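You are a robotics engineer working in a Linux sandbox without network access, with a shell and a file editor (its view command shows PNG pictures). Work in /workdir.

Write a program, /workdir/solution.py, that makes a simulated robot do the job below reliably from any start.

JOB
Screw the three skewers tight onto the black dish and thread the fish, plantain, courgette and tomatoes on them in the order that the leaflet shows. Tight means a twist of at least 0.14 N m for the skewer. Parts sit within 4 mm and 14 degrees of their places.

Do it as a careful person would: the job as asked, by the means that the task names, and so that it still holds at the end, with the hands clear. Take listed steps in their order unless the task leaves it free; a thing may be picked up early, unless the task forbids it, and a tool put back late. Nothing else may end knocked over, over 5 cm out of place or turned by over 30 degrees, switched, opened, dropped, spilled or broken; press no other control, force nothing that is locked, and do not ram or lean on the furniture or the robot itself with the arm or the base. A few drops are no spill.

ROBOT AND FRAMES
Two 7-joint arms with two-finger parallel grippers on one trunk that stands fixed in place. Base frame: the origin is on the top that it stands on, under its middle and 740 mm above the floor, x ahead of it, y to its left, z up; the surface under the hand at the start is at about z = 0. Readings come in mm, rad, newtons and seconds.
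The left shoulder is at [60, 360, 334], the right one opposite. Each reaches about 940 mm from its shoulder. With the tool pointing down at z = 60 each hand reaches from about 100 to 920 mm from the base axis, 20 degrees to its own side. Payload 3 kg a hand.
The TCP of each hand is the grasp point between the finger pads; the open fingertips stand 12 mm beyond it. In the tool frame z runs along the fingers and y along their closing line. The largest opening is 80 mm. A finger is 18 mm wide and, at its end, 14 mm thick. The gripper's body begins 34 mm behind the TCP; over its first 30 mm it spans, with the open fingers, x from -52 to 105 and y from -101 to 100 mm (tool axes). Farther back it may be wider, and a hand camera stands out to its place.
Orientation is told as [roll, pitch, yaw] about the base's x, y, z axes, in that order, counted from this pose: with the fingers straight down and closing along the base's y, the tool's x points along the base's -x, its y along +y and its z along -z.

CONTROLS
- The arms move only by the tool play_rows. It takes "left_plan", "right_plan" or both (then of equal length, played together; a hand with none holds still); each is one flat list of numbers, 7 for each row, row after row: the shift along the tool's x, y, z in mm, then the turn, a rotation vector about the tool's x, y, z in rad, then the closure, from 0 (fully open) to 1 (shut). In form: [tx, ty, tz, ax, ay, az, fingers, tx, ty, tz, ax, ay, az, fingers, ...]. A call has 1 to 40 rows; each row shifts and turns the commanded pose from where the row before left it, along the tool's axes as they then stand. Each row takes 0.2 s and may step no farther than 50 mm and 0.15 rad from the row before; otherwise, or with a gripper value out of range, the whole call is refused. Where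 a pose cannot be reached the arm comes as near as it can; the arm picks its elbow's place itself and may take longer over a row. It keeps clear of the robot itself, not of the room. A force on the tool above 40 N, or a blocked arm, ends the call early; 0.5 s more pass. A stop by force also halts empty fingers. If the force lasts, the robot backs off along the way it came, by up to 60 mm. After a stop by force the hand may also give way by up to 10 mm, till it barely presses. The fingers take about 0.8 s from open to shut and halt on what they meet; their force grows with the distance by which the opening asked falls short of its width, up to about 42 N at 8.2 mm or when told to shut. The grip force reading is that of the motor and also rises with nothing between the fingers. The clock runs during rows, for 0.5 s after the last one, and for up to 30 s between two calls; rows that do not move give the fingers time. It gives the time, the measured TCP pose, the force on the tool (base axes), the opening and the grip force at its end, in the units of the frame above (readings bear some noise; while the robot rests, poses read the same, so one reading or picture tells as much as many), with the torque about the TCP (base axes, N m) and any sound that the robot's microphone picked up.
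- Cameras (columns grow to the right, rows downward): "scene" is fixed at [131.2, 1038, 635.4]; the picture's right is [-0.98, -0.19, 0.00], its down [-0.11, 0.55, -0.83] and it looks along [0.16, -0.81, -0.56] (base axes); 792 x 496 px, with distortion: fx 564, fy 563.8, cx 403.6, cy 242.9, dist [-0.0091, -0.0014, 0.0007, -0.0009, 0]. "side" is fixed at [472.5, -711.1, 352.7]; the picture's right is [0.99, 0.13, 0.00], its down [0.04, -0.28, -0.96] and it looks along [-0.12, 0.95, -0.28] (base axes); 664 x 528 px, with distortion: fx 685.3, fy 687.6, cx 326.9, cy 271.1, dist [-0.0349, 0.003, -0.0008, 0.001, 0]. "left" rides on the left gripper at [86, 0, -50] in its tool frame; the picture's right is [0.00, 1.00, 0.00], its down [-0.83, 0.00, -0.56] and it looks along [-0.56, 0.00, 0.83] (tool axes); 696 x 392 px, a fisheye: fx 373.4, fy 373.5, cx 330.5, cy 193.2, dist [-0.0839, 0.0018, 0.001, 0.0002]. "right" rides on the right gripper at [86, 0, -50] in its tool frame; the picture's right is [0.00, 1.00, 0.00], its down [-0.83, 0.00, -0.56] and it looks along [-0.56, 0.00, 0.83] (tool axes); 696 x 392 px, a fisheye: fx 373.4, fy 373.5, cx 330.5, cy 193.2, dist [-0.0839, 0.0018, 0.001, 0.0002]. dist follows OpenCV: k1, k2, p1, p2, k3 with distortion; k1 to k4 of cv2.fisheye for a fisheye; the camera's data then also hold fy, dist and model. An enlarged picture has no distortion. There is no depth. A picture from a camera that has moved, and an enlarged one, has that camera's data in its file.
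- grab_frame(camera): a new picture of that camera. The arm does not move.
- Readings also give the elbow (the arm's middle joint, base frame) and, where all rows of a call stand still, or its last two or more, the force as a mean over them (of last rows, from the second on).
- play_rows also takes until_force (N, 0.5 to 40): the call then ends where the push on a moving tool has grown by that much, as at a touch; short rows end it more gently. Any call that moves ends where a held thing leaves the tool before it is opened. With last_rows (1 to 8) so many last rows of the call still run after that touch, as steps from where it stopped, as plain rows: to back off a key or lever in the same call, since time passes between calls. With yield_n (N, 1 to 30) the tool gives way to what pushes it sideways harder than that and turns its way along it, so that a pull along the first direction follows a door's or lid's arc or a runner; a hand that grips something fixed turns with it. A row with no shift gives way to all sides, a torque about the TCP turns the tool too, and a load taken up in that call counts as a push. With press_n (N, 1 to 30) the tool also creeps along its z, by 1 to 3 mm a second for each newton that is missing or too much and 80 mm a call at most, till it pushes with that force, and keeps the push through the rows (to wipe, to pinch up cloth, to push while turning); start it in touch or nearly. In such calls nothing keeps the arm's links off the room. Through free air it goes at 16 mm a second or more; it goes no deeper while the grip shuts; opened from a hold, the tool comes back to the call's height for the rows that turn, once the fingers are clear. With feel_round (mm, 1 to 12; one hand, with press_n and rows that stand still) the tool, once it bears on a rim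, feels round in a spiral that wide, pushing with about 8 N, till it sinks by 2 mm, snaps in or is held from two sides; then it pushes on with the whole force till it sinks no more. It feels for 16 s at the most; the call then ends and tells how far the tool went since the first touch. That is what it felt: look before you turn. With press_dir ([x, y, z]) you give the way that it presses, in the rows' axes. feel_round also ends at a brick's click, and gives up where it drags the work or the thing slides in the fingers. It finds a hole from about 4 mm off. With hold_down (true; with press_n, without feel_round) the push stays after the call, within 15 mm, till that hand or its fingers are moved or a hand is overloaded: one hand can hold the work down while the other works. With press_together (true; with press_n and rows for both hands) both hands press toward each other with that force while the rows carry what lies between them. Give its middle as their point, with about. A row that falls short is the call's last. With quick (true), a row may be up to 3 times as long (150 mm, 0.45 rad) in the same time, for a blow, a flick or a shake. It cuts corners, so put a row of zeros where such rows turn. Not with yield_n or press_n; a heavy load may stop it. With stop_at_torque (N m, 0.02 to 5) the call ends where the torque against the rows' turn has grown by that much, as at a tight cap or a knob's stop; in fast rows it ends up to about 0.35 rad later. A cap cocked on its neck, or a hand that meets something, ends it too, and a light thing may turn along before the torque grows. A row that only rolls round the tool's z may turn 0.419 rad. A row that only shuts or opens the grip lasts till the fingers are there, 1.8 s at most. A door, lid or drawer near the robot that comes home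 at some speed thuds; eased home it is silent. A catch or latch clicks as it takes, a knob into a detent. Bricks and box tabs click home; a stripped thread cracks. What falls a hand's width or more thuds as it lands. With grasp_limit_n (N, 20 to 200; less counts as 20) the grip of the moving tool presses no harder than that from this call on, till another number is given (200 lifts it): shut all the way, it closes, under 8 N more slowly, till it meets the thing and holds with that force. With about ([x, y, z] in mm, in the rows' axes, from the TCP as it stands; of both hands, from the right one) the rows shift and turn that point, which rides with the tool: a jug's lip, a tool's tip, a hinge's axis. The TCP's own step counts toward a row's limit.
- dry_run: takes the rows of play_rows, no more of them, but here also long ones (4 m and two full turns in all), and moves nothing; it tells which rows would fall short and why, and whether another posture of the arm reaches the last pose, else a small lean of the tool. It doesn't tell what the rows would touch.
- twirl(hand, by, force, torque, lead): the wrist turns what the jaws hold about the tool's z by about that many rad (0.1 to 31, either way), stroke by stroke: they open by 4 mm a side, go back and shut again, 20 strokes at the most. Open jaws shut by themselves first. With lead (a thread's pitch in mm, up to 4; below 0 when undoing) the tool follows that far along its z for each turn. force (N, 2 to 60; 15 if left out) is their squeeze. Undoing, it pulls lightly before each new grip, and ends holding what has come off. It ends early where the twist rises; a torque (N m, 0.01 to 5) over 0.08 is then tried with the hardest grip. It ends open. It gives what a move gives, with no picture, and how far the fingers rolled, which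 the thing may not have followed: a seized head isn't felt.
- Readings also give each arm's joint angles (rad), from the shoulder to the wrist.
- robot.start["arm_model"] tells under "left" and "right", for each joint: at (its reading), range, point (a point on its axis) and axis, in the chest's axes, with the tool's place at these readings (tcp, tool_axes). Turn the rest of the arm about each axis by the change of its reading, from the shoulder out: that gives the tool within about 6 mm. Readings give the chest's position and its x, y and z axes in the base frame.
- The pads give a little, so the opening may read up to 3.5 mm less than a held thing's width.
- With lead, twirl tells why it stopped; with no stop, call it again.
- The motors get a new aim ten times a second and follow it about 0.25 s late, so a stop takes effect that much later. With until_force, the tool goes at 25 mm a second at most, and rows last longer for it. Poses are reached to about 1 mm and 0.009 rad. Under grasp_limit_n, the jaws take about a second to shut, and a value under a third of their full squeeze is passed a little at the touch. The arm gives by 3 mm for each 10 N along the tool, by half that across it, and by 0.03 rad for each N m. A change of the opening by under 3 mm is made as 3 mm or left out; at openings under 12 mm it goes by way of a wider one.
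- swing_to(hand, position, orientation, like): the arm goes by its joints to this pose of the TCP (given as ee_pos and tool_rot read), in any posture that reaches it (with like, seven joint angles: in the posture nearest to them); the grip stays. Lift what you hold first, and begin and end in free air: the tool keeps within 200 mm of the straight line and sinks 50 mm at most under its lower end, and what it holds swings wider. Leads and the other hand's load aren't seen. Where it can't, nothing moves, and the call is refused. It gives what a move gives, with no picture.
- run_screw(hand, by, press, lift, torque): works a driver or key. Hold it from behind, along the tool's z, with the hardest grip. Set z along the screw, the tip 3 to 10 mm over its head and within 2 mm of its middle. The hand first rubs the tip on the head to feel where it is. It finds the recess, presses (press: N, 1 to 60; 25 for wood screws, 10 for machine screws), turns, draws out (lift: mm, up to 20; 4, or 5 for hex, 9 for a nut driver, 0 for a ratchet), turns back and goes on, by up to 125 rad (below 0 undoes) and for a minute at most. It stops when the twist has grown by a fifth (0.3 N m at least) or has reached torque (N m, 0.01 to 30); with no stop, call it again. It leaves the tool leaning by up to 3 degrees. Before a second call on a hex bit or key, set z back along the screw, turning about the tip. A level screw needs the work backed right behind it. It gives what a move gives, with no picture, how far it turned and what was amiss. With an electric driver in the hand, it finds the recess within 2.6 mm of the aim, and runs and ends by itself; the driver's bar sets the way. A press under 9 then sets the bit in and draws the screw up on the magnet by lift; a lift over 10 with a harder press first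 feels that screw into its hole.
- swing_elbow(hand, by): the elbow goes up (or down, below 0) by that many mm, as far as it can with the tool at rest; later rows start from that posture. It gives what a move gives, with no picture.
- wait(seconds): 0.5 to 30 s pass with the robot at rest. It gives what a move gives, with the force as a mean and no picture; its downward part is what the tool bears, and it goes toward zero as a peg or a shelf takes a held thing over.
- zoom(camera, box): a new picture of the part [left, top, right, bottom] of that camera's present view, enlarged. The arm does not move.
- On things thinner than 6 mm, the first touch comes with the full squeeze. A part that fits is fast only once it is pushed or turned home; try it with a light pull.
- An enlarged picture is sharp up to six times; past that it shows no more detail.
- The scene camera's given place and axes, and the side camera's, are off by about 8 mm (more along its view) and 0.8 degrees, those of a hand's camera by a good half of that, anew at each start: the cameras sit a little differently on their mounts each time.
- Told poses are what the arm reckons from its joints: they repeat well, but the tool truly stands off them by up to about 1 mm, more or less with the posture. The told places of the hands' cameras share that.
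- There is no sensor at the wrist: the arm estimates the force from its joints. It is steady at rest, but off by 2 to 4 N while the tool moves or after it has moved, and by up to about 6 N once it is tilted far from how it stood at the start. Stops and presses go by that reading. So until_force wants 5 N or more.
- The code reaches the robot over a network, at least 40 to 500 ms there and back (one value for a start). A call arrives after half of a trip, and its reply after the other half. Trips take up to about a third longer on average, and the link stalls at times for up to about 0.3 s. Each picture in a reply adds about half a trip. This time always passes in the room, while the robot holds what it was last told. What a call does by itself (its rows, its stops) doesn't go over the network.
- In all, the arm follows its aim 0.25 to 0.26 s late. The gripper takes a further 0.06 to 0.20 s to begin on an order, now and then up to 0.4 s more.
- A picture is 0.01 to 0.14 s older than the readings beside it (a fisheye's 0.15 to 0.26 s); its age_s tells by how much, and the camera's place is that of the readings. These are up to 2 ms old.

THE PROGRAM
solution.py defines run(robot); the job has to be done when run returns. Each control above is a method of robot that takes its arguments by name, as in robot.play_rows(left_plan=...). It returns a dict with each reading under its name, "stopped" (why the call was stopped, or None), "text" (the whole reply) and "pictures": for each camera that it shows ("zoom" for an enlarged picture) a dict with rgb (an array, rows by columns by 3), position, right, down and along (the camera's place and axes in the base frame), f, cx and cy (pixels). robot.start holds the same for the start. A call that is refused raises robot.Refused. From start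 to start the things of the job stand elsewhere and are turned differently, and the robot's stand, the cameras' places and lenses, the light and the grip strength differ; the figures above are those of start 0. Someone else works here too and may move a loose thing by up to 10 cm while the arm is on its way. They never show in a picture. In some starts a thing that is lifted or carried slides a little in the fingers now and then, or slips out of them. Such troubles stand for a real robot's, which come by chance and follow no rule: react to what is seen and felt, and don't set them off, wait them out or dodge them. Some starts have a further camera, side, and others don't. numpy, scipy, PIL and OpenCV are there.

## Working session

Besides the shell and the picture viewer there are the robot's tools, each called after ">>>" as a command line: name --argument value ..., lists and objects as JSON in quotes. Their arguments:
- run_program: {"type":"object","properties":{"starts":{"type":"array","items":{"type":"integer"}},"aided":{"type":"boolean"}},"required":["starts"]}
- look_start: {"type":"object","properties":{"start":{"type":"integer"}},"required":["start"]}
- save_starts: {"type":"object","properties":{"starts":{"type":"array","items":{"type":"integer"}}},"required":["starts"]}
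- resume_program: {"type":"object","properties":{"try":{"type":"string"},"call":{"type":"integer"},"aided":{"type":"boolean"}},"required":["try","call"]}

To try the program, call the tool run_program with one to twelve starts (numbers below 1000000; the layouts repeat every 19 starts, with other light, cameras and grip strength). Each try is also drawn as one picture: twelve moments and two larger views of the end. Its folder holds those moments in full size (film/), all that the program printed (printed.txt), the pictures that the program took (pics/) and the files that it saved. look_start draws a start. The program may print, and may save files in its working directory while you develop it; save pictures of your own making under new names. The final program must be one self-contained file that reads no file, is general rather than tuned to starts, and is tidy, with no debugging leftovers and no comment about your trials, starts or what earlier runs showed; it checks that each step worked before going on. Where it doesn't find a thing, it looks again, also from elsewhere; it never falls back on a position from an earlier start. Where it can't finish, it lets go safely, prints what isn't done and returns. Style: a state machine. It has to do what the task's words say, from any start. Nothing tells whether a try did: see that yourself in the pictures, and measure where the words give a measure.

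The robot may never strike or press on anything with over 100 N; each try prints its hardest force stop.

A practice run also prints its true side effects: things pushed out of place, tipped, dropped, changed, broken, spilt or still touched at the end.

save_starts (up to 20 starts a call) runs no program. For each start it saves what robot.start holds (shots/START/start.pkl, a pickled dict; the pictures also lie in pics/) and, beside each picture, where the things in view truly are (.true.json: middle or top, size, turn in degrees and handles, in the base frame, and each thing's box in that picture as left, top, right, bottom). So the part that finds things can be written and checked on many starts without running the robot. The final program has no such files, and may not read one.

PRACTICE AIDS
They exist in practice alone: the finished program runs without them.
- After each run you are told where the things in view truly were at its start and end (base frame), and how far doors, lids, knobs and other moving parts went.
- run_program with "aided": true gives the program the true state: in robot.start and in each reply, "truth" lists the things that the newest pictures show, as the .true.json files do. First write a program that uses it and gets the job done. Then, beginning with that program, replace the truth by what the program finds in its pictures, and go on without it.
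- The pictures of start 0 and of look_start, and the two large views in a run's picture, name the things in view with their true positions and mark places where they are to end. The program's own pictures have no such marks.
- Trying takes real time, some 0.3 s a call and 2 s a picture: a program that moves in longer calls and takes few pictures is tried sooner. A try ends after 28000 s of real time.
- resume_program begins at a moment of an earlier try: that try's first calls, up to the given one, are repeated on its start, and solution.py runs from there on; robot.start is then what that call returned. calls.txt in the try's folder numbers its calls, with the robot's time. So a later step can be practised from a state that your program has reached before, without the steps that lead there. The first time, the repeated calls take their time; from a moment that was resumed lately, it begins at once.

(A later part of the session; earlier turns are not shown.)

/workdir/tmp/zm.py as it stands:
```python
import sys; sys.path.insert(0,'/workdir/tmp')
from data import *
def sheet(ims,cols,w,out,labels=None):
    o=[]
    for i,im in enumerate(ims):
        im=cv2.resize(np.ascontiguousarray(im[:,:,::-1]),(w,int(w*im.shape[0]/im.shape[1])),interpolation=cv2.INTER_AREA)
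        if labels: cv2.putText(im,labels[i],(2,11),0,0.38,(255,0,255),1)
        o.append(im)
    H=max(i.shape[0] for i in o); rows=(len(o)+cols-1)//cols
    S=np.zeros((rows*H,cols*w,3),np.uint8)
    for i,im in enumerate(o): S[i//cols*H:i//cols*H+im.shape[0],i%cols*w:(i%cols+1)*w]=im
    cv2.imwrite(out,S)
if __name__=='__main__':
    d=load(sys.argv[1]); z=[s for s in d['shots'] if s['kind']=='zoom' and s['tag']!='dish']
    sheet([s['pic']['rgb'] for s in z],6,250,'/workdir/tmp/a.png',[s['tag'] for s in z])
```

```bash
cd /workdir; cat src/h_job.py
```

```text
from g_plan import *

# The leaflet's three skewers, from the one farthest from the dish's tab, each from the bottom up.
RECIPES = (
    (PLANTAIN, FISH, COURGETTE, TOMATO),
    (COURGETTE, TOMATO, PLANTAIN, FISH),
    (FISH, COURGETTE, TOMATO, PLANTAIN),
)
MOST_TROUBLES = 14
THREAD_ANGLE = 22.0  # half a turn more than the thread takes
SURVEY_POSES = ((480, 403, 42), (480, 420, 12), (160, 420, 12), (160, 403, 42))  # y, x, lean
CALIBRATION_POSES = (  # yaw from the arm's own direction, lean, sideways shift
    (0, 34, 130),
    (0, 34, -130),
    (0, 5, 0),
    (90, 15, 0),
    (150, 5, 0),
    (-90, 15, 0),
    (-150, 5, 0),
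    (60, 45, 0),
    (-60, 45, 0),
    (0, 55, 0),
    (0, 45, 70),
)


class Job:
    """The state machine. Each state does one step, checks it and gives the next state."""

    def __init__(self, robot):
        self.robot = robot
        self.arms = [Arm(robot, "left"), Arm(robot, "right")]
        self.scene = Scene(RECIPES)
        self.post = self.thing = self.held = self.descent = None
        self.surveys = self.troubles = self.misses = 0

    def run(self, state):
        while state:
            try:
                state = state()
            except (Trouble, self.robot.Refused) as trouble:
                print(f"{state.__name__}: {trouble}")
                self.troubles += 1
                state = self.recover if self.troubles < MOST_TROUBLES + 6 else self.report

    # Getting about

    def use(self, arm):
        """Makes this the working arm, with the other one out of its way."""
        for other in self.arms:
            if other is not arm:
                self.park(other)
        self.arm = arm

    def park(self, arm):
        if not arm.parked:
            self.arm, side = arm, arm.outward
            if not any(self.go(np.array([x, side * 740, 430.0]), hand_axes(side * 1.3, 0.2)) for x in (150, 260)):
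                raise Trouble(f"the {arm.side} arm has no way aside")
            arm.parked = True

    def go(self, p, R):
        """Brings the working hand to a pose in free air; False where there is no way."""
        arm, boxes = self.arm, hand_boxes(80)
        goal = arm.joints.posture(p, R)
        if goal is None:
            return False
        if self.held:
            load = self.held.balls()[:, :3]
            boxes = np.r_[boxes, [[load.min(axis=0) - 5, load.max(axis=0) + 5]]]
        arm.rise(cruise(self.held))
        for stops in routes(arm, self.scene.obstacles(self.held and self.thing), goal, boxes):
            if all(arm.swing(*arm.joints.forward(q)[:2], q) for q in stops[:-1]):
                return arm.swing(p, R, goal)
        return False

    def begin(self, descents):
        """Brings a hand to the top of the first of these descents that it can get to."""
        for descent in itertools.islice(descents, 12):
            self.use(descent.arm)
            if self.go(descent.top, descent.R):
                self.descent = descent
                return True
        return False

    def with_either_arm(self, descents, without):
        """The usable descents of the working arm, and then those of the other."""
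        for arm in sorted(self.arms, key=lambda arm: arm is not self.arm):
            yield from itertools.islice(usable(descents(arm), self.scene.obstacles(without)), 6)

    def lower(self, below=0.0, step=4, force=8):
        """Goes to the end of the descent, or so far below; gives by how much something stopped the hand."""
        descent = self.descent
        end = descent.p - below * UP
        stopped = self.arm.feel(end, descent.R, step, until_force=force)
        return np.linalg.norm(self.arm.pose()[0] - end) if stopped else 0.0

    def withdraw(self):
        """Goes back up the way that the hand came down."""
        arm, descent = self.arm, self.descent
        if descent and arm.aim[0][2] < descent.ready[2] - 2:
            way = unit(descent.ready - descent.p)
            arm.move(arm.aim[0] + way * (descent.ready[2] - arm.aim[0][2]) / way[2], arm.aim[1], 12)
        self.descent = None
        arm.rise(cruise(self.held))

    def release(self, opening):
        self.arm.open(opening)
        self.held = None
        self.withdraw()

    def holds(self, kind):
        return self.arm.closure == 1 and max(kind.width - 9, 2.5) < self.arm.read("opening") < kind.width + 5

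    def held_pose(self):
        p, R = self.arm.pose()
        return p + R @ self.held.centre, R @ self.held.axes

    def look(self, target, earlier, wish=None):
        """A wide view of the target, along another sight than the earlier ones."""
        for p, R in look_poses(self.arm, around(self.scene.obstacles(), target, 250), target, earlier, wish):
            if self.go(p, R):
                earlier.append(R @ CAMERA_SIGHT)
                return self.arm.picture()
        raise Trouble("there is no place to look from")

    def check_dish(self, view):
        """Measures the dish anew, also where it has been moved."""
        scene, swell = self.scene, self.arm.swell
        dish, quality = scene.dish.refitted([view], swell, 10)
        if quality < 0.55:
            dish, quality = (scene.find_dish([view], swell) or dish).refitted([view], swell, 10)
        if quality < 0.55:
            raise Trouble("the dish is not where it was")
        scene.dish = dish

    # States: getting to know the table

    def start(self):
        for arm in self.arms:
            p, R = arm.aim
            arm.feel(np.r_[p[:2], max(p[2], 400)], R, 35)
        return self.survey

    def survey(self):
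        """Maps the table and lists the things on it, from somewhere else each time."""
        scene, views = self.scene, {}
        aside = (0, 1, -1)[self.surveys % 3]
        self.surveys += 1
        self.thing = None
        for arm in sorted(self.arms, key=lambda arm: arm is not self.arm):
            self.use(arm)
            arm.open(80)
            poses = [([x, arm.outward * y + 90 * aside, 430.0], np.radians(lean)) for y, x, lean in SURVEY_POSES]
            views[arm] = [arm.picture() for p, lean in poses if self.go(np.array(p), hand_axes(0.3 * aside, lean))]
        every = [view for some in views.values() for view in some]
        scene.map_table(every)
        dish = scene.find_dish(every)
        if dish is None:
            raise Trouble("the dish is not to be seen")
        scene.dish = dish
        for arm in sorted(self.arms, key=lambda arm: arm is not self.arm):
            if not arm.mount.any():
                self.calibrate(arm, views[arm])
        scene.map_table(every)
        scene.find_things(every)
        return self.choose

    def calibrate(self, arm, surveyed):
        """Measures how a hand's camera sits on its mount, from the dish's outline in many views."""
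        self.use(arm)
        dish, views = self.scene.dish, []
        target = dish.stud(1, 15)
        ahead = np.arctan2(*(target - arm.joints.shoulder)[1::-1])
        for yaw, lean, shift in CALIBRATION_POSES:
            R = hand_axes(ahead + np.radians(yaw), np.radians(lean))
            if len(views) < 6 and self.go(viewpoint(target, R, shift), R):
                views.append(arm.picture())
        near = [view for view in surveyed if np.linalg.norm((view.eye - target)[:2]) < 330]
        outlines = [outline for outline in (dish.outline(view, 28) for view in views + near) if len(outline.pixels) > 100]

        def misfit(x):
            for outline in outlines:
                outline.view.place(x[3:9])
            return np.concatenate([Dish(*x[:3]).misfit(outline, x[9]) for outline in outlines])

        if len(outlines) < 4:
            raise Trouble("too few views show the dish")
        spread = [10, 10, 0.1, 3, 3, 3, 0.005, 0.005, 0.005, 0.3]
        either_way = [np.r_[dish.numbers + [0, 0, half_turn], np.zeros(6), -0.6] for half_turn in (0, np.pi)]
        x = max((fit(misfit, start, spread) for start in either_way), key=lambda x: agreement(misfit(x)))
        if agreement(misfit(x)) < 0.65:
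            raise Trouble("the views of the dish do not agree")
        self.scene.dish, arm.mount, arm.swell = Dish(*x[:3]), x[3:9], x[9]
        for view in surveyed:
            view.place(arm.mount)

    def choose(self):
        """Picks the next step: first the skewers, from the middle one, then the food layer by layer."""
        posts = self.scene.posts
        layer = min(post.threaded for post in posts)
        self.thing, self.misses = None, 0
        self.post = next((post for post in (posts[1], posts[0], posts[2]) if not post.tight), None)
        if layer == len(RECIPES[0]) or self.troubles >= MOST_TROUBLES:
            return self.finish
        if self.post is None:
            wanted = [(post, post.recipe[layer]) for post in posts if post.threaded == layer]
        elif self.post.has_skewer:
            return self.tighten if self.post.screwed else self.screw
        else:
            wanted = [(self.post, SKEWER)]
        things = [(post, thing) for post, kind in wanted for thing in self.scene.loose if thing.kind is kind]
        if not things:
            raise Trouble(f"no {wanted[0][1].name} is to be seen")
        arm, self.post, self.thing = min(((arm, *pair) for arm in self.arms for pair in things), key=self.effort)
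        self.use(arm)
        return self.locate

    def effort(self, option):
        arm, post, thing = option
        places = np.array([thing.centre, self.scene.dish.stud(post.index, 0)])
        reach = np.linalg.norm((places - arm.joints.shoulder)[:, :2], axis=1)
        strain = np.maximum(350 - reach, 0) / 150 + np.maximum(reach - 620, 0) / 60
        return strain.sum() + 0.5 * (arm is not self.arm) + thing.failures

    # States: fetching a thing

    def locate(self):
        """Measures the chosen thing's pose from two or more sides."""
        thing, glimpses, sights, wish = self.thing, [], [], None
        self.arm.open(80)
        for _ in range(6):
            wide, before = self.look(thing.centre, sights, wish), thing.centre
            place = self.scene.follow(wide).get(thing, thing.centre)
            if thing.centre is not before:
                glimpses = []
            glimpse = Glimpse(self.arm.enlarged(wide, place, 45), thing.kind, place, 12)
            glimpses += [glimpse] * int(glimpse.found)
            if len(sights) > len(glimpses) + 2:
                break
            if len(glimpses) < 2:
                continue
            centre, axes, quality = resting_pose(glimpses, place)
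            if quality < 0.55:
                glimpses = glimpses[-1:]
                continue
            turned = skin_sides([g.view for g in glimpses], centre, axes) if thing.kind is FISH else [axes]
            thing.centre, thing.axes = centre, turned[0]
            if len(turned) == 1 or len(glimpses) > 3:
                return self.pick
            wish = unit(sum(-axes[:, 1] * [1, 1, 0] for axes in turned[:2]) + 0.01 * turned[0][:, 1] * [-1, -1, 0])
        raise Trouble(f"the {thing.kind.name} is not where it was")

    def ways_down(self, arm, held, direct):
        """The usable descents for a held thing: to its post, or else to a place where it can be taken anew."""
        scene = self.scene
        if direct:
            obstacles = scene.obstacles(self.post, self.thing)
            return usable(deliveries(arm, held, scene.dish, self.post), obstacles)
        obstacles = scene.obstacles(self.thing)
        if held.kind is SKEWER:
            return usable((carrying(arm, held, self.thing.centre, turn("z", yaw)) for yaw in YAWS), obstacles)
        spots = free_spots(scene, obstacles)
        return itertools.chain.from_iterable(usable(set_downs(arm, held, spot), obstacles) for spot in spots)

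    def good_grasps(self):
        """The usable grasps from which the thing can be brought to its post, then those for a new grip."""
        obstacles, verdicts = self.scene.obstacles(self.thing), {}
        for direct, arm in itertools.product((True, False), sorted(self.arms, key=lambda arm: arm is not self.arm)):
            for grasp in usable(grasps(arm, self.thing), obstacles):
                held = grasp.held
                shape = held.axes if held.kind is FISH and direct else held.axes[:, 2]
                key = direct, arm, tuple(shape.round(1).ravel()), 0 if direct else held.centre.round(-1).sum()
                if key not in verdicts:
                    verdicts[key] = any(self.ways_down(arm, held, direct))
                if verdicts[key]:
                    yield grasp

    def pick(self):
        """Takes the thing, after a last look from close by."""
        thing = self.thing
        if not self.begin(self.good_grasps()):
            raise Trouble(f"there is no way to take the {thing.kind.name}")
        arm, grasp = self.arm, self.descent
        arm.open(grasp.opening)
        arm.move(grasp.ready, grasp.R)
        wide = arm.picture()
        glimpse = Glimpse(wide, thing.kind, thing.centre)
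        centre, _, quality = adjusted([glimpse], thing.centre, thing.axes, 3 * np.eye(3)[:2])
        if quality < 0.4 or np.linalg.norm(centre - thing.centre) > 5:
            self.withdraw()
            thing.failures += 0.5
            self.troubles += 0.25
            return self.locate if self.troubles < MOST_TROUBLES else self.finish
        if self.lower(step=5) > 3:
            raise Trouble(f"something stopped the hand short of the {thing.kind.name}")
        arm.shut(200 if thing.kind is SKEWER else 20)
        if not self.holds(thing.kind):
            raise Trouble(f"the fingers did not get the {thing.kind.name}")
        self.held = grasp.held
        self.withdraw()
        return self.carry

    def carry(self):
        """Brings the held thing over its post, or sets it down where this grip will not do."""
        self.check_hold()
        return self.align if self.begin(self.ways_down(self.arm, self.held, True)) else self.set_down

    def check_hold(self):
        if not self.holds(self.held.kind):
            raise Trouble(f"the {self.held.kind.name} has slipped out of the fingers")

    def check_held(self, wide):
        """Measures how the thing lies between the fingers."""
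        centre, axes = self.held_pose()
        kind, (p, R) = self.held.kind, self.arm.pose()
        glimpse = Glimpse(self.arm.enlarged(wide, centre, 40), kind, centre, 14)
        adjusted([glimpse], centre, axes, R.T * [[3], [0.7], [3]], [0.1 * R[:, 1]])

    def align(self):
        """Measures the dish and the held thing, and brings the two into line."""
        arm = self.arm
        for _ in range(4):
            wide = arm.picture()
            self.check_hold()
            self.check_dish(wide)
            self.scene.follow(wide)
            self.check_held(wide)
            p, R = arm.aim
            options = deliveries(arm, self.held, self.scene.dish, self.post)
            descent = max(options, key=lambda option: np.trace(option.R @ R.T), default=None)
            if descent is None or not descent.possible(self.scene.obstacles(self.post, self.thing)):
                self.withdraw()
                self.troubles += 0.5
                return self.carry
            self.descent = descent
            if np.linalg.norm((descent.ready - p)[:2]) > 15:
                arm.rise(descent.top[2])
                arm.move(descent.top, descent.R)
            arm.move(descent.ready, descent.R, 25)
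            if np.linalg.norm(descent.ready - p) < 5:
                return self.seat if self.held.kind is SKEWER else self.thread
        raise Trouble(f"the {self.held.kind.name} does not come into line")

    def set_down(self):
        """Puts the held thing on the table, or a skewer back on its peg."""
        self.check_hold()
        if not self.begin(self.ways_down(self.arm, self.held, False)):
            raise Trouble(f"there is no room for the {self.held.kind.name}")
        descent = self.descent
        self.arm.move(descent.ready, descent.R)
        self.lower(below=2, force=6)
        self.thing.centre, self.thing.axes = self.held_pose()[0], None
        self.troubles += 0.25
        self.release(descent.opening + 10)
        return self.locate if self.troubles < MOST_TROUBLES else self.finish

    # States: fitting a thing

    def seat(self):
        """Sets the skewer's nut over the stud."""
        arm = self.arm
        self.lower(below=1, step=2, force=6)
        if self.held_pose()[0][2] > NUT_TOP + 8:
            arm.feel(*arm.aim, press_n=6, feel_round=4, press_dir=(-UP @ arm.aim[1]).tolist())
        self.check_hold()
        if self.held_pose()[0][2] > NUT_TOP + 8:
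            raise Trouble("the nut does not go over the stud")
        self.scene.loose.remove(self.thing)
        self.post.has_skewer, self.held, self.thing = True, None, None
        if arm.aim[1][2, 2] > -0.998:
            self.release(40)
        return self.screw

    def screw(self):
        """Spins the skewer down its thread till it stops."""
        scene, post = self.scene, self.post
        if not self.holds(SKEWER):
            self.reach_post(rod_grasps)
            self.arm.shut(200)
            if not self.holds(SKEWER):
                raise Trouble("the fingers did not get the skewer")
        left, stopped = THREAD_ANGLE, None
        while left > 1 and not stopped:
            rolled, stopped = self.arm.twirl(left)
            left -= max(rolled, 3)
        if stopped and not ("too hard" in stopped or "twist" in stopped):
            raise Trouble(stopped)
        post.screwed = True
        self.release(26)
        return self.tighten

    def reach_post(self, ways):
        """Brings open fingers round a part of the post's skewer."""
        scene, post = self.scene, self.post
        if not self.begin(self.with_either_arm(lambda arm: ways(arm, scene.dish, post), post)):
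            raise Trouble("there is no way to the skewer")
        arm, descent, before = self.arm, self.descent, scene.dish.stud(post.index, 0)
        arm.open(descent.opening)
        self.check_dish(arm.picture())
        shift = scene.dish.stud(post.index, 0) - before
        if np.linalg.norm(shift) > 8:
            self.troubles += 0.5
            return self.reach_post(ways)
        descent.p = descent.p + shift
        arm.move(descent.top + shift, descent.R)
        if self.lower(step=6) > 3:
            raise Trouble("something stopped the hand short of the skewer")

    def tighten(self):
        """Turns the nut till it resists, and on till it slips in a measured grip."""
        self.reach_post(nut_grasps)
        arm = self.arm
        p, R = arm.aim
        for _ in range(3):
            if not 18 < arm.shut(32) < 31:
                raise Trouble("the fingers did not get the nut")
            resisted = arm.feel(p, turn("z", -0.25) @ R, 8, stop_at_torque=0.18)
            arm.feel(p, turn("z", -0.2) @ arm.aim[1], 8)
            arm.open(40)
            arm.move(p, R)
            if resisted:
                break
        self.withdraw()
        if not resisted:
            self.post.screwed = False
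            raise Trouble("the nut does not resist")
        self.post.tight = True
        return self.choose

    def thread(self):
        """Lowers the piece over the skewer's tip and lets it slide down."""
        arm, kind = self.arm, self.held.kind
        self.lower(step=3, force=6)
        self.check_hold()
        if self.held_pose()[0][2] - kind.height / 2 > TIP - 14:
            raise Trouble(f"the {kind.name} does not go over the tip")
        self.release(kind.opening)
        return self.inspect

    def inspect(self):
        """Looks whether the piece has come to rest where it belongs."""
        post, kind = self.post, self.thing.kind
        wide = self.arm.picture()
        dish = self.scene.dish
        place = dish.stud(post.index, post.level(post.threaded) + kind.height / 2)
        glimpse = Glimpse(self.arm.enlarged(wide, place, 45), kind, place, 14)
        centre, _, quality = adjusted([glimpse], place, dish.axes, np.diag([1, 1, 8]), [0.2 * UP])
        if quality < 0.3 or centre[2] > place[2] + 8:
            raise Trouble(f"the {kind.name} is not in its place")
        self.scene.loose.remove(self.thing)
        post.threaded += 1
        return self.choose

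    # States: mishaps and the end

    def recover(self):
        """Backs off, and goes on with what the hand still holds or else takes stock."""
        arm = self.arm
        arm.call("wait", seconds=0.5)
        if self.thing:
            self.thing.failures += 1
        if self.held and self.holds(self.held.kind):
            self.withdraw()
            self.misses += 1
            return self.carry if self.misses % 3 and self.troubles < MOST_TROUBLES else self.set_down
        self.release(max(arm.read("opening") + 8 * (arm.closure == 1), 30))
        return self.survey if self.troubles < MOST_TROUBLES else self.finish

    def finish(self):
        for arm in sorted(self.arms, key=lambda arm: arm is not self.arm):
            self.park(arm)
        return self.report

    def report(self):
        for post in self.scene.posts:
            missing = [kind.name for kind in post.recipe[post.threaded :]]
            if not post.tight:
                print(f"Not done: skewer {post.index + 1} is not screwed tight.")
            if missing:
                print(f"Not done: skewer {post.index + 1} lacks {', '.join(missing)}.")


def run(robot):
    job = Job(robot)
    job.run(job.start)
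```

```bash
cd /workdir; cat src/c_colour.py src/c_view.py src/d_things.py; cat build.py tmp/x.sh tmp/lg tmp/e1.py
```

```text
from a_base import *


def table_colour(rgb):
    """The mean colour of the green table in a wide picture."""
    r, g, b = pixels = rgb[::3, ::3].reshape(-1, 3).T.astype(float)
    return np.median(pixels[:, (g > 1.08 * r) & (g > 1.03 * b) & (g > 50)], axis=1)


def materials(rgb, table):
    """A mask for each material, from colours balanced so that the table is grey."""
    colour = cv2.GaussianBlur(rgb.astype(np.float32), (0, 0), 0.8) / np.float32(table) + 0.02
    light = colour.sum(axis=2)
    red, blue = (colour[..., 0] - colour[..., 1]) / light, colour[..., 2] / light
    light = light / np.percentile(light[::4, ::4], 75)
    lit, glaring = light > 0.12, rgb[..., :2].min(axis=2) > 235
    orange = lit & (red > 0.09) & (red < 0.33) & (blue < 0.26) & (blue < 0.37 - 0.6 * red)
    olive = lit & (blue < 0.22) & (blue < 0.31 - 0.87 * red)
    pale = (red > 0.03) & (red < 0.09) & (blue > 0.21) & (blue < 0.305 + 0.03 * glaring) & (light > 0.6)
    pink = lit & (red > 0.04) & (red < 0.3) & (blue > 0.281 - 0.2 * red) & (blue < 0.4)
    neutral = (red > 0.03) & (red < 0.14) & (abs(blue - 0.335) < 0.065)
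    return {
        "table": lit & (abs(red) < 0.03) & (abs(blue - 0.325) < 0.035),
        "blue": lit & (blue > 0.42),
        "black": neutral & (light < 0.5) | (light < 0.18),
        "grey": neutral & (red < 0.11) & (blue > 0.275 + 0.3 * red) & (light > 0.5),
        "orange": orange & ~olive,
        "olive": olive & (red > 0.05),
        "pale": pale,
        "flesh": pink & (red > 0.075),
        "pink": pink & (red > 0.1) & (light > 0.45),
        "tomato": lit & (red > 0.3) & (blue > 0.26 - 0.45 * red),
        "plantain": orange | lit & (red > 0) & (red < 0.33) & (blue < 0.26),
        "courgette": pale | lit & (red < 0.1) & (blue < 0.285 - 0.2 * red),
        "fish": pink,
        "skewer": neutral & (red < 0.11) & (blue > 0.275 + 0.3 * red) & (light > 0.5),
    }
from c_colour import *


class View:
    """A hand camera's picture, placed by the measured error of its mount."""

    def __init__(self, picture, tool, mount, table):
        self.rgb = picture["rgb"]
        self.masks = materials(self.rgb, table)
        self.told_eye = np.array(picture["position"], float)
        self.told_axes = np.column_stack([picture[k] for k in ("right", "down", "along")])
        self.focal = np.array([picture["f"], picture.get("fy", picture["f"])])
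        self.middle = np.array([picture["cx"], picture["cy"]])
        self.fisheye = np.array(picture["dist"]) if picture.get("model") == "fisheye" else None
        self.open = np.ones(self.rgb.shape[:2], bool)
        self.tool = tool
        self.place(mount)

    def place(self, mount):
        self.eye = self.told_eye + self.tool @ mount[:3]
        self.axes = from_rotvec(self.tool @ mount[3:]) @ self.told_axes

    def pixels(self, points):
        local = (np.reshape(points, (-1, 3)) - self.eye) @ self.axes
        if self.fisheye is None:
            return local[:, :2] / np.maximum(local[:, 2:], 1) * self.focal + self.middle
        off = np.linalg.norm(local[:, :2], axis=1, keepdims=True) + 1e-9
        angle = np.minimum(np.arctan2(off, local[:, 2:]), 1.45)
        bent = angle * np.polyval(np.r_[self.fisheye[::-1], 1], angle**2)
        return local[:, :2] / off * bent * self.focal + self.middle

    def local_rays(self, pixels):
        flat = (np.reshape(pixels, (-1, 2)) - self.middle) / self.focal
        if self.fisheye is not None:
            flat = cv2.fisheye.undistortPoints(flat[None], np.eye(3), self.fisheye)[0]
        rays = np.c_[flat, np.ones(len(flat))]
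        return rays / np.linalg.norm(rays, axis=1, keepdims=True)

    def scale(self, point):
        """Pixels for each mm at a point."""
        return self.focal[0] / np.linalg.norm(point - self.eye)

    def circle(self, point, radius):
        """The mask of a ball round a point."""
        ahead = unit(point - self.eye)
        side = unit(np.cross(ahead, self.axes[:, 1]))
        rim = point + radius * (np.outer(np.cos(AROUND), side) + np.outer(np.sin(AROUND), np.cross(ahead, side)))
        return self.cover(rim)

    def cover(self, points):
        """The mask of the convex hull of some points."""
        mask = np.zeros(self.rgb.shape[:2], np.uint8)
        return cv2.fillConvexPoly(mask, cv2.convexHull(np.int32(self.pixels(points).round())), 1) > 0

    def sample(self, mask, points):
        """The mask's values where the points show; False for those out of the picture or seen too flatly."""
        points = np.reshape(points, (-1, 3))
        u, v = self.pixels(points).round().astype(int).T
        offsets = points - self.eye
        steep = offsets[:, 2] < -0.55 * np.linalg.norm(offsets, axis=1)
        shown = steep & (u >= 0) & (v >= 0) & (u < mask.shape[1]) & (v < mask.shape[0])
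        return shown & mask[v * shown, u * shown]

    def at_height(self, pixels, z):
        rays = self.local_rays(pixels) @ self.axes.T
        return self.eye + rays * (z - self.eye[2]) / np.minimum(rays[:, 2:], -0.05)


class Outline:
    """The rim of a patch in a view, to be compared with a convex body."""

    def __init__(self, view, patch, trusted, most=140):
        rows, cols = np.nonzero((patch[:, 1:] != patch[:, :-1]) & trusted[:, 1:])
        across = np.c_[cols + 0.5, rows]
        rows, cols = np.nonzero((patch[1:] != patch[:-1]) & trusted[1:])
        pixels = np.r_[across, np.c_[cols, rows + 0.5]]
        self.pixels = pixels[np.random.default_rng(0).permutation(len(pixels))[:most]]
        self.view = view
        if not len(pixels):
            return
        rays = view.local_rays(self.pixels)
        ahead = unit(rays.mean(axis=0))
        side = unit(np.cross([0, 1, 0], ahead))
        self.facing = np.column_stack([side, np.cross(ahead, side), ahead])
        rays = rays @ self.facing
        self.flat = rays[:, :2] / rays[:, 2:]

    def misfit(self, vertices):
        """How many mm each point of the rim lies outside the body's silhouette."""
        local = (vertices - self.view.eye) @ (self.view.axes @ self.facing)
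        flat = local[:, :2] / local[:, 2:]
        hull = flat[cv2.convexHull(np.float32(flat * 1000), returnPoints=False)[:, 0]]
        edges = np.roll(hull, -1, axis=0) - hull
        normals = edges[:, ::-1] * [1, -1] / (np.linalg.norm(edges, axis=1, keepdims=True) + 1e-12)
        return (self.flat @ normals.T - (hull * normals).sum(axis=1)).max(axis=1) * local[:, 2].mean()
from c_view import *
from c_colour import *



def ring(radius, z):
    return np.column_stack([radius * np.cos(AROUND), radius * np.sin(AROUND), np.full(len(AROUND), z)])


def barrel(*levels):
    """A body that is the same upside down, from (radius, z) of its upper half."""
    return np.vstack([ring(radius, side * z) for radius, z in levels for side in (1, -1)])


class Kind:
    """A sort of food. Its hole runs along its own z; skin or a corner marks its own -y."""

    def __init__(self, name, height, width, body, seed, face=None, corners=0):
        self.name, self.height, self.width, self.body = name, height, width, body
        self.seed, self.face, self.corners = seed, face, corners
        self.opening = max(width + 14, 26)
        self.reach = np.linalg.norm(body, axis=1).max()


SQUARE = 18.35 - 1.73 * np.cos(4 * AROUND) + 0.2 * np.cos(8 * AROUND)
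PENTAGON = 19.6 + 0.65 * np.cos(5 * (AROUND + np.pi / 2))
BALL = [(15.9 * np.cos(a), 17.0 * np.sin(a)) for a in np.linspace(0.07, 0.965, 7)]
FISH = Kind("fish", 25, 34, barrel((SQUARE, 11), (SQUARE - 0.8, 12.5)), "pink", corners=4)
PLANTAIN = Kind("plantain", 21, 42, barrel((PENTAGON, 9.5), (PENTAGON - 1, 10.5)), "orange", PENTAGON - 1.2, 5)
COURGETTE = Kind("courgette", 17, 43, barrel((20.9, 7.5), (20, 8.5)), "pale", 19.8)
TOMATO = Kind("tomato", 28, 33, barrel(*BALL), "tomato")
SKEWER = Kind("skewer", 0, 5, ring(12, -1), "grey")  # seen by the top of its nut
KINDS = (FISH, PLANTAIN, COURGETTE, TOMATO)
DIMMEST = {FISH: 0.3, SKEWER: 0.6}  # of its brightest part: these two have nearly the black dish's hue


def fit(misfit, start, spread, widths=(4, 3, 2, 1.5, 1, 0.7, 0.7, 0.7)):
    """The numbers, within about their spread of the start, that leave the least misfit."""
    start, spread = np.array(start, float), np.array(spread, float)
    x = start.copy()
    for width in widths:
        errors = misfit(x)
        J = np.column_stack([misfit(x + step) - errors for step in np.diag(spread * 0.02)]) / 0.02
        weighted = J.T / (1 + (errors / width) ** 2) / width**2
        pull = weighted @ errors + (x - start) / spread
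        x -= spread * np.linalg.solve(weighted @ J + np.eye(len(x)), pull)
    return x


def agreement(errors):
    """From 0 to 1: the share of the errors that are well under a millimetre."""
    return np.mean(1 / (1 + (errors / 0.8) ** 2))


def disc(size):
    size = int(size) // 2 * 2 + 1
    return cv2.getStructuringElement(cv2.MORPH_ELLIPSE, (size, size))


def patches(mask, thinnest):
    """The labels, areas and middles of a mask's patches, without what is thinner than given."""
    mask = cv2.morphologyEx(mask.astype(np.uint8), cv2.MORPH_OPEN, disc(max(thinnest, 3)))
    _, labels, stats, middles = cv2.connectedComponentsWithStats(mask)
    return labels, stats[1:, cv2.CC_STAT_AREA], middles[1:]


def solid(mask, slit):
    """A mask without its holes, and without slits as narrow as given."""
    closed = cv2.morphologyEx(mask.astype(np.uint8), cv2.MORPH_CLOSE, np.ones((int(slit) // 2 * 2 + 1,) * 2))
    return ndimage.binary_fill_holes(closed)


class Glimpse:
    """What one view shows of a piece: its outline, its cut face and its hole."""

    def __init__(self, view, kind, near, within=9):
        self.view, self.kind = view, kind
        scale = view.scale(near)
        inside = view.circle(near, kind.reach + within) & view.open
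        trusted = cv2.erode(inside.astype(np.uint8), disc(5)) > 0
        if kind in DIMMEST and inside.any():
            light = view.rgb[..., 0] * (view.masks[kind.name] & inside)
            inside &= light > DIMMEST[kind] * np.percentile(light[inside], 95)
        seed = patches(view.masks[kind.seed] & inside, 2.5 * scale)[0] > 0
        labels = patches(view.masks[kind.name] & inside, 1.5 * scale)[0]
        patch = solid(np.isin(labels, labels[seed & (labels > 0)]), 7 * scale)
        self.outline = Outline(view, patch, trusted)
        self.found = patch.sum() > 250 * scale**2 and len(self.outline.pixels) > 40
        self.face = self.hole = None
        if not self.found:
            return
        if kind in (FISH, TOMATO):
            self.hole = self.find_hole(patch, scale)
        elif kind.face is not None and seed.sum() > 300 * scale**2:
            self.face = Outline(view, solid(seed, 7 * scale), trusted)

    def find_hole(self, patch, scale):
        red = cv2.GaussianBlur(self.view.rgb[..., 0].astype(np.float32), (0, 0), 0.6 * scale)
        lid = cv2.morphologyEx(red * patch, cv2.MORPH_CLOSE, np.ones((int(11 * scale) // 2 * 2 + 1,) * 2))
        depth = (1 - red / (lid + 1)) * cv2.erode(patch.astype(np.uint8), disc(3 * scale))
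        if depth.max() < 0.4:
            return None
        labels = ndimage.label(depth > 0.7 * depth.max())[0]
        pixel = ndimage.center_of_mass(labels == labels.flat[depth.argmax()])[::-1]
        return self.view.axes @ self.view.local_rays(pixel)[0]

    def misfit(self, centre, axes):
        kind, sight = self.kind, self.view.eye - centre
        errors = [self.outline.misfit(kind.body @ axes.T + centre)]
        side = 1 if sight @ axes[:, 2] > 0 else -1
        if self.face:
            errors.append(self.face.misfit(ring(kind.face, side * kind.height / 2) @ axes.T + centre))
        if self.hole is not None:
            mouth = side * (kind.height / 2 - 3) * axes[:, 2]
            errors.append(np.repeat(np.cross(mouth - sight, self.hole) * 0.4, 12))
        return np.concatenate(errors)


def crossing(lines):
    """The point nearest to some lines, each given by a point and a direction."""
    across = [np.eye(3) - np.outer(way, way) for _, way in lines]
    return np.linalg.solve(sum(across), sum(a @ point for a, (point, _) in zip(across, lines)))


def adjusted(glimpses, centre, axes, shifts, turns=()):
    """The pose that fits best, and how well, given the ways in which it may be shifted and turned and how far."""
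    if not all(glimpse.found for glimpse in glimpses):
        return centre, axes, 0.0
    ways = np.array([np.r_[shift, 0, 0, 0] for shift in shifts] + [np.r_[0, 0, 0, way] for way in turns])

    def pose(x):
        change = x @ ways
        return centre + change[:3], from_rotvec(change[3:]) @ axes

    def misfit(x):
        return np.concatenate([glimpse.misfit(*pose(x)) for glimpse in glimpses])

    x = fit(misfit, np.zeros(len(ways)), np.ones(len(ways)))
    return *pose(x), agreement(misfit(x))


def fit_piece(glimpses):
    """A piece's centre and axes from two or more glimpses, and how well they agree."""
    kind = glimpses[0].kind
    middle = crossing([(g.view.eye, g.view.axes @ g.outline.facing[:, 2]) for g in glimpses])
    spins = np.arange(4) * np.pi / 2 / kind.corners if kind.corners else [0]
    tilts = [(0, 0)] + [(tilt, way) for tilt in (0.45, 1.0, np.pi / 2) for way in AROUND[::4]]
    trials = [turn("z", way) @ turn("y", tilt) @ turn("z", spin) for tilt, way in tilts for spin in spins]
    trials.sort(key=lambda axes: sum(np.log1p((g.misfit(middle, axes) / 2) ** 2).sum() for g in glimpses))
    fits = [adjusted(glimpses, middle, axes, 5 * np.eye(3), 0.3 * np.eye(3)) for axes in trials[:4]]
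    centre, axes, quality = max(fits, key=lambda found: found[2])
    return centre, axes if axes[2, 2] > 0 else axes @ turn("y", np.pi), quality


def skin_sides(views, centre, axes):
    """A fish chunk's axes, turned in each way that may bring its skin to its own -y."""
    side = np.array([(x, -16.8, z) for x in np.linspace(-9, 9, 7) for z in np.linspace(-7, 7, 5)])
    unseen = []
    for turned in (axes @ turn("z", angle) for angle in AROUND[::10]):
        facing = [-turned[:, 1] @ unit(view.eye - centre + 17 * turned[:, 1]) for view in views]
        view = views[np.argmax(facing)]
        if max(facing) < 0.2:
            unseen.append(turned)
        elif view.sample(view.masks["flesh"], centre + side @ turned.T).mean() < 0.4:
            return [turned]
    return unseen or [axes]
import sys,re,glob
out=[open('/workdir/src/00_head.txt').read()]
for f in sorted(glob.glob('/workdir/src/[a-h]_*.py')):
    out.append(re.sub(r'^from [a-h]_\w+ import \*\n','',open(f).read(),flags=re.M).strip('\n'))
s=out[0]+'\n'+out[1]
for part in out[2:]: s+=('\n\n\n')+part
s+='\n'
if 'dev' in sys.argv: s+='\n\n'+open('/workdir/src/dev.py').read().replace('RESUME=None','RESUME=%r'%(sys.argv[2] if len(sys.argv)>2 else None))
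open('/workdir/solution.py','w').write(s); print(len(s.split('\n')),'lines')
#!/bin/bash
cd /workdir; f=$(ls /workdir/runs/$1/st_$(printf %04d $2)_*.pkl | tail -1); echo $f; python build.py dev $f; [ -n "$3" ] && cat $3 >> solution.py; true
#!/bin/bash
# lg run from to : log between call numbers
awk -v a=$2 -v b=$3 '/^== #/{n=substr($2,2)+0} n>=a && n<=b' /workdir/runs/$1/log.txt | sed -e 's/stopped in row \([0-9]*\) ([a-z]* hand): the force on the tool changed[^|]*/TOUCH\1/; s/stopped in row \([0-9]*\) ([a-z]* hand): the torque grew.*/TORQUE\1/; s/array//g; s/play_rows //; s/  */ /g; s/\[ /[/g; s/ cpu=[0-9]*//; s/until_force/uf/; s/grasp_limit_n/lim/' | grep -v "choose\|resting" | cut -c1-170
def thread(s):
    arm=s.arm; d=s.descent; k=s.held.kind
    def depth(): return TIP-(s.held_pose()[0][2]-k.height/2)
    def tr():
        D['robot'].grab_frame(camera='scene'); _print([(t['centre'],t['yaw'],t['tilt']) for t in D['truth'] if np.linalg.norm(np.array(t['centre'][:2])-d.p[:2])<70],arm.pose()[0])
    tr(); top=d.ready-9*UP; o=[]
    for opt in ({},dict(until_force=5)):
        for i in range(3):
            arm.feel(d.ready+20*UP,d.R,10); o.append((arm.pose()[0]-arm.aim[0]).round(1).tolist())
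            arm.feel(d.ready,d.R,1.2,**opt); o.append((arm.pose()[0]-arm.aim[0]).round(1).tolist())
        _print(opt,o); o=[]
    for opt in (dict(until_force=5),dict(until_force=8,yield_n=3)):
      for off in ((0,0),(1.5,0),(-1.5,0),(3,0),(-3,0),(0,1.5),(0,-1.5),(0,3),(0,-3),(4.5,0),(0,4.5)):
        o=np.r_[off,0]; arm.aim=arm.pose()[0],arm.aim[1]; arm.feel(top+o,d.R,10)
        st=arm.feel(top+o-24*UP,d.R,1.2,**opt)
        _print(off,'d %.1f'%depth(),(arm.pose()[0]-d.p)[:2].round(1),'rot %.1f'%np.degrees(np.linalg.norm(rotvec(arm.pose()[1]@d.R.T))),'F',arm.read('force'),arm.read('opening'),(st or '')[11:18])
        arm.feel(np.r_[arm.aim[0][:2],top[2]],arm.aim[1],10)
      tr()
Job.thread=thread; Job.recover=Job.report
```

```bash
cd /workdir; cat tmp/sh.py; tmp/lg 017_start21 380 700 | head -120
```

```text
import sys; sys.path.insert(0,'/workdir/tmp'); sys.path.insert(0,'/workdir/src')
from zm import sheet
from h_job import *
import pickle,glob
np.set_printoptions(suppress=True,precision=2,linewidth=200)
KN={k.name:k for k in (*KINDS,SKEWER)}
def shots(r): return pickle.load(open(r+'/shots.pkl','rb'))
def mk(s):
    pic=dict(s['pic']); pic['rgb']=cv2.imdecode(pic['png'],1)
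    v=View(pic,s['R'],s['mount'],s['T']); padded=finger_boxes(s['opening'])+[[-3],[3]]
    v.open=~np.any([v.cover(s['p']+b@s['R'].T) for b in corners(padded)],axis=0); return v
def iszoom(s): return s['pic'].get('model')!='fisheye'
def draw(g,c,A):
    im=g.view.rgb.copy(); im[~g.view.open]//=2; k=max(1,int(g.view.scale(c)/2.5))
    for o,col in((g.outline,(255,0,255)),(g.face,(0,255,255))):
        if o:
            for u in o.pixels: cv2.circle(im,tuple(int(a) for a in u),k,col,-1)
    if g.hole is not None: cv2.circle(im,tuple(int(a) for a in g.view.pixels(g.view.eye+g.hole*100)[0]),2*k,(0,255,255),-1)
    cv2.polylines(im,[cv2.convexHull(np.int32(g.view.pixels(g.kind.body@A.T+c)))],True,(255,255,0),max(1,k-1))
    return im
if __name__=='__main__':
    # sh.py cols width run:state[:zoom|frame] or run:n0-n1 ...
    ims=[];lab=[]
    for a in sys.argv[3:]:
        r,sel,*k=a.split(':')
        for s in shots(glob.glob('/workdir/runs/'+r)[0]):
            ok=s['state']==sel if sel[0].isalpha() else int(sel.split('-')[0])<=s['n']<=int(sel.split('-')[-1])
            if ok and (not k or iszoom(s)==(k[0]=='zoom')): ims.append(mk(s).rgb); lab.append('%s #%d %s'%(r,s['n'],s['state']))
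    sheet(ims[:36],int(sys.argv[1]),int(sys.argv[2]),'/workdir/tmp/a.png',lab)
== #382 t=909 inspect right ('courgette', ([426., -543., 8.]), 1)
 inspect courgette [351.5 -75.3 49.5] d [-1. 0.1 4.5] tilt 0 yaw -90 q 0.90 || err [-2.5 -0.3 4.5] tilt 0 yaw -109.0
 TRUTH inspect [([354.0, -88.0, 15.0], -89.0, 0), ([354.0, -75.0, 45.0], -109.0, 0), ([353.0, -76.0, 91.0], -21.0, 0)]
== #386 t=910 locate right ('fish', ([455., -81., 20.]), 2)
 fit 2 [454.4 -80.5 13.9] tilt 5 yaw 154 q 0.93 || err [-1.6 0.5 0.9] tilt 0 yaw 154.0
 fit 3 [454.7 -80.6 14.2] tilt 6 yaw 64 q 0.80 || err [-1.3 0.4 1.2] tilt 0 yaw 154.0
== #399 t=925 pick right ('fish', ([455., -80., 12.]), 2)
 descent right [455. -80. 18.] yaw -26 lean 15 roll 0 (([-1.6, 0. , 5.8]), ([0.26, 0. , -0.97]))
 pick fish [455.5 -80.1 12.5] d [0.5 -0. 0. ] tilt 0 yaw 154 q 0.87 || err [-0.5 0.9 -0.5] tilt 0 yaw 154.0
 #405 {'uf': 8} [455.1, -80.3, 18.5] F [0.8, 0.6, -0.4] Tz 0.13 op 47.8 0.2 
 #406 {'lim': 20} [455.1, -80.4, 18.4] F [0.8, 0.6, -0.2] Tz 0.12 op 31.2 18.4 
== #408 t=940 carry right ('fish', ([455., -80., 12.]), 2)
 descent right [353. -149. 134.] yaw 91 lean 15 roll 0 (([-1.6, 0. , 5.8]), ([0.26, 0. , -0.97]))
== #409 t=942 align right ('fish', ([455., -80., 12.]), 2)
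 dish [352.36 -75.65 4.73] d [-0.14 -0.31 0. ] q 0.82
 check_held fish [351.9 -149.8 231. ] d [-1.6 -0.9 1.8] tilt 0 yaw -90 q 0.52 || err [-2.1 -1.8 2. ] tilt 0 yaw -90.0
 dish [352.48 -75.85 4.72] d [0.12 -0.2 -0. ] q 0.82
 check_held fish [352. -148.9 187.9] d [-0.8 0.5 0.6] tilt 1 yaw -89 q 0.69 || err [-1. -0.9 -0.1] tilt 0 yaw -90.0
== #417 t=947 thread right ('fish', ([455., -80., 12.]), 2)
 #418 {'uf': 6} [353.9, -150.3, 171.9] F [-1.4, -0.2, -0.7] Tz 0.07 op 31.2 18.5 TOUCH9
thread: the fish does not go over the tip
== #418 t=950 recover right ('fish', ([455., -80., 12.]), 2)
== #421 t=953 carry right ('fish', ([455., -80., 12.]), 2)
 descent right [353. -149. 134.] yaw 91 lean 15 roll 0 (([-1.6, 0. , 5.8]), ([0.26, 0. , -0.97]))
== #422 t=954 align right ('fish', ([455., -80., 12.]), 2)
 dish [352.36 -75.54 4.72] d [-0.12 0.31 0. ] q 0.85
 check_held fish [351.8 -152.1 234.3] d [-1.5 -2.6 4.9] tilt 5 yaw -89 q 0.49 || err [-1.2 -4.1 4.3] tilt 0 yaw -90.0
 dish [352.1 -76.08 4.73] d [-0.26 -0.54 0. ] q 0.82
 check_held fish [352.2 -149. 187.8] d [-1.1 0.4 0.5] tilt 1 yaw -89 q 0.70 || err [-0.8 -1. 0.8] tilt 0 yaw -90.0
== #430 t=959 thread right ('fish', ([455., -80., 12.]), 2)
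 #431 {'uf': 6} [353.4, -150.4, 170.6] F [-0.8, 1.9, 0.0] Tz 0.17 op 31.2 17.6 TOUCH9
thread: the fish does not go over the tip
== #431 t=961 recover right ('fish', ([455., -80., 12.]), 2)
== #434 t=964 carry right ('fish', ([455., -80., 12.]), 2)
 descent right [353. -150. 134.] yaw 91 lean 15 roll 0 (([-1.6, 0. , 5.8]), ([0.26, 0. , -0.97]))
== #435 t=965 align right ('fish', ([455., -80., 12.]), 2)
 dish [352.43 -75.64 4.73] d [0.33 0.44 -0. ] q 0.82
 check_held fish [351.5 -153.5 235.7] d [-1.5 -4. 6.9] tilt 8 yaw -89 q 0.49 || err [-1.5 -5.5 6.7] tilt 0 yaw -90.0
 dish [352.39 -75.79 4.72] d [-0.04 -0.15 -0. ] q 0.82
 check_held fish [352.1 -148.6 188.1] d [-1.1 0.7 0.7] tilt 1 yaw -89 q 0.81 || err [-0.9 -0.6 0.1] tilt 0 yaw -90.0
== #443 t=970 thread right ('fish', ([455., -80., 12.]), 2)
 #444 {'uf': 6} [353.7, -150.4, 171.8] F [2.1, -3.5, -1.2] Tz 0.11 op 31.2 17.4 TOUCH9
thread: the fish does not go over the tip
== #444 t=972 recover right ('fish', ([455., -80., 12.]), 2)
== #447 t=976 set_down right ('fish', ([455., -80., 12.]), 2)
 descent right [528. -32. 19.] yaw -90 lean 15 roll 0 (([-1.6, 0. , 5.8]), ([0.26, 0. , -0.97]))
 #450 {'uf': 6} [528.1, -31.9, 18.3] F [-0.3, -0.6, 0.2] Tz 0.07 op 31.2 18.7 TOUCH12
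== #453 t=989 locate right ('fish', ([528., -32., 12.]), 2)
 fit 2 [528.2 -32.9 13.4] tilt 3 yaw 0 q 0.90 || err [0.2 0.1 0.4] tilt 0 yaw 89.0
 fit 3 [527.9 -33.1 13.6] tilt 3 yaw 0 q 0.74 || err [-0.1 -0.1 0.6] tilt 0 yaw 89.0
== #466 t=1004 pick right ('fish', ([528., -33., 12.]), 2)
 descent right [528. -33. 18.] yaw -90 lean 15 roll 0 (([-1.6, 0. , 5.8]), ([0.26, 0. , -0.97]))
 pick fish [528.3 -32.7 12.5] d [0. 0.7 0. ] tilt 0 yaw 90 q 0.83 || err [0.3 0.3 -0.5] tilt 0 yaw 89.0
 #472 {'uf': 8} [528.3, -33.8, 18.4] F [0.3, -0.5, 0.4] Tz 0.1 op 48.0 0.0 
 #473 {'lim': 20} [528.3, -33.9, 18.5] F [0.3, -0.4, 0.6] Tz 0.1 op 31.2 17.9 
== #475 t=1023 carry right ('fish', ([528., -33., 12.]), 2)
 descent right [353. -149. 134.] yaw 91 lean 15 roll 0 (([-1.6, 0. , 5.8]), ([0.26, 0. , -0.97]))
== #476 t=1027 align right ('fish', ([528., -33., 12.]), 2)
 dish [352.19 -75.4 4.73] d [-0.2 0.39 0. ] q 0.81
 check_held fish [351.2 -151.4 229.9] d [-1.6 -1.9 1. ] tilt 0 yaw -89 q 0.56 || err [-1.8 -1.4 0.9] tilt 0 yaw -90.0
 dish [352.22 -75.59 4.73] d [0.03 -0.19 -0. ] q 0.82
 check_held fish [352.2 -149.8 188. ] d [-1.2 -1.2 0.6] tilt 1 yaw -89 q 0.72 || err [-0.8 -0.8 0. ] tilt 0 yaw -90.0
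== #484 t=1032 thread right ('fish', ([528., -33., 12.]), 2)
 #485 {'uf': 6} [353.5, -149.2, 133.4] F [2.1, -1.1, -0.3] Tz 0.12 op 31.0 17.9 
== #488 t=1040 inspect right ('fish', ([528., -33., 12.]), 2)
 inspect fish [352.4 -150.7 50.2] d [-0.8 -1.6 1.2] tilt 0 yaw -86 q 0.71 || err [-1.6 0.3 1.2] tilt 0 yaw -87.0
 TRUTH inspect [([354.0, -151.0, 49.0], -87.0, 0), ([354.0, -151.0, 91.0], -70.0, 0)]
== #492 t=1041 locate right ('fish', ([479., 40., 20.]), 0)
 fit 2 [479.5 37.6 17.6] tilt 88 yaw -148 q 0.94 || err [-1.5 0.6 0.6] tilt 90 yaw 20.0
 fit 3 [479.6 37.2 18.3] tilt 90 yaw -159 q 0.92 || err [-1.4 0.2 1.3] tilt 90 yaw 20.0
 fit 4 [479.8 37.1 18.3] tilt 90 yaw 19 q 0.79 || err [-1.2 0.1 1.3] tilt 90 yaw 20.0
== #509 t=1062 pick right ('fish', ([480., 37., 18.]), 0)
 descent right [479. 37. 27.] yaw -70 lean 44 roll 9 (([-6.3, -0. , 6.4]), ([-0.71, 0. , -0.71]))
 pick fish [480.8 38. 18.3] d [1. 0.8 0. ] tilt 90 yaw 20 q 0.86 || err [-0.2 1. 1.3] tilt 90 yaw 20.0
 #515 {'uf': 8} [478.1, 36.7, 26.9] F [-1.2, -0.3, -0.4] Tz -0.14 op 48.0 0.1 
 #516 {'lim': 20} [478.3, 36.5, 26.9] F [-1.1, -0.2, -0.4] Tz -0.15 op 30.7 17.9 
== #518 t=1082 carry right ('fish', ([480., 37., 18.]), 0)
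 no descent
== #518 t=1082 set_down right ('fish', ([480., 37., 18.]), 0)
 descent right [532. -39. 23.] yaw 120 lean -16 roll 0 (([-6.3, -0. , 6.4]), ([-0.71, 0. , -0.71]))
 #521 {'uf': 6} [532.7, -38.6, 22.7] F [-3.5, -1.4, 3.9] Tz -0.04 op 30.7 17.9 
== #524 t=1096 locate right ('fish', ([529., -32., 18.]), 0)
 fit 2 [529.9 -37.1 14.2] tilt 2 yaw 31 q 0.92 || err [-2.1 -0.1 1.2] tilt 0 yaw -150.0
 fit 3 [530.1 -37.4 14.4] tilt 6 yaw 31 q 0.76 || err [-1.9 -0.4 1.4] tilt 0 yaw -150.0
== #537 t=1111 pick right ('fish', ([530., -37., 12.]), 0)
 descent right [530. -37. 16.] yaw 30 lean 0 roll 0 (([0., 0., 3.]), ([0., 0., -1.]))
 pick fish [530.2 -36.6 12.5] d [0.2 -0. 0. ] tilt 0 yaw -150 q 0.85 || err [-1.8 0.4 -0.5] tilt 0 yaw -150.0
 #543 {'uf': 8} [530.2, -36.8, 15.7] F [1.2, 0.9, 0.1] Tz -0.03 op 47.5 0.1 
 #544 {'lim': 20} [530.1, -36.9, 15.5] F [1.2, 0.9, 0.3] Tz -0.02 op 31.4 18.4 
== #546 t=1127 carry right ('fish', ([530., -37., 12.]), 0)
 descent right [351. -2. 134.] yaw 91 lean 0 roll 0 (([0., 0., 3.]), ([0., 0., -1.]))
== #547 t=1129 align right ('fish', ([530., -37., 12.]), 0)
 dish [352.5 -75.79 4.73] d [0.28 -0.2 0. ] q 0.87
 check_held fish [349.4 -2.8 233.4] d [-1.2 -0.6 1.3] tilt 4 yaw -89 q 0.92 || err [-1.6 -1.8 1.4] tilt 0 yaw -90.0
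 dish [352.58 -75.59 4.73] d [0.08 0.2 -0. ] q 0.79
 check_held fish [350.3 -2.8 188.9] d [-1.1 -0.3 1.2] tilt 3 yaw -89 q 0.97 || err [-1.7 -1.8 0.9] tilt 0 yaw -89.0
== #555 t=1134 thread right ('fish', ([530., -37., 12.]), 0)
 #556 {'uf': 6} [351.5, -2.1, 133.6] F [-0.2, -1.0, -1.6] Tz 0.16 op 31.4 18.4 
== #559 t=1142 inspect right ('fish', ([530., -37., 12.]), 0)
 inspect fish [351.3 -0.9 72.2] d [-0.1 1.2 2.2] tilt 0 yaw -89 q 0.68 || err [-1.7 -0.9 2.2] tilt 0 yaw -90.0
 TRUTH inspect [([353.0, 0.0, 70.0], -90.0, 0), ([352.0, 0.0, 47.0], -88.0, 0), ([352.0, -1.0, 91.0], -37.0, 0)]
== #563 t=1143 locate right ('tomato', ([486., -375., 20.]), 1)
 fit 2 [484.5 -374.8 26.8] tilt 1 yaw 2 q 0.86 || err [-1.5 0.2 0.8] tilt 0 yaw 80.0
== #572 t=1151 pick right ('tomato', ([485., -374., 26.]), 1)
 descent right [485. -374. 28.] yaw 1 lean 0 roll 0 (([0., 0., 2.]), ([0., 0., -1.]))
 pick tomato [484.4 -374.4 26. ] d [-0.1 0.1 0. ] tilt 0 yaw 1 q 0.91 || err [-1.6 0.6 0. ] tilt 0 yaw 80.0
 #578 {'uf': 8} [484.6, -374.1, 27.8] F [-1.4, 1.5, -1.1] Tz 0.2 op 46.6 0.1 
 #579 {'lim': 20} [484.6, -374.1, 27.9] F [-1.4, 1.4, -1.0] Tz 0.2 op 28.1 18.0 
== #581 t=1167 carry right ('tomato', ([485., -374., 26.]), 1)
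 descent right [353. -76. 134.] yaw 46 lean 0 roll 0 (([0., 0., 2.]), ([0., 0., -1.]))
== #582 t=1169 align right ('tomato', ([485., -374., 26.]), 1)
 dish [352.31 -75.7 4.72] d [-0.27 -0.11 -0. ] q 0.72
 check_held tomato [358.1 -68.8 227.2] d [5.3 6.7 -5.7] tilt 10 yaw 46 q 0.76 || err [4.1 5.2 -5.8] tilt 0 yaw 124.0
 dish [352.26 -75.13 4.72] d [-0.05 0.58 0. ] q 0.79
 check_held tomato [357.7 -68.3 182.9] d [5.5 7.3 -6.1] tilt 1 yaw 46 q 0.72 || err [3.7 5.7 -6.1] tilt 0 yaw 124.0
== #590 t=1174 thread right ('tomato', ([485., -374., 26.]), 1)
 #591 {'uf': 6} [352.7, -76.1, 165.2] F [0.0, -3.8, -3.0] Tz 0.1 op 26.4 17.9 TOUCH11
thread: the tomato does not go over the tip
== #591 t=1177 recover right ('tomato', ([485., -374., 26.]), 1)
== #594 t=1180 carry right ('tomato', ([485., -374., 26.]), 1)
```

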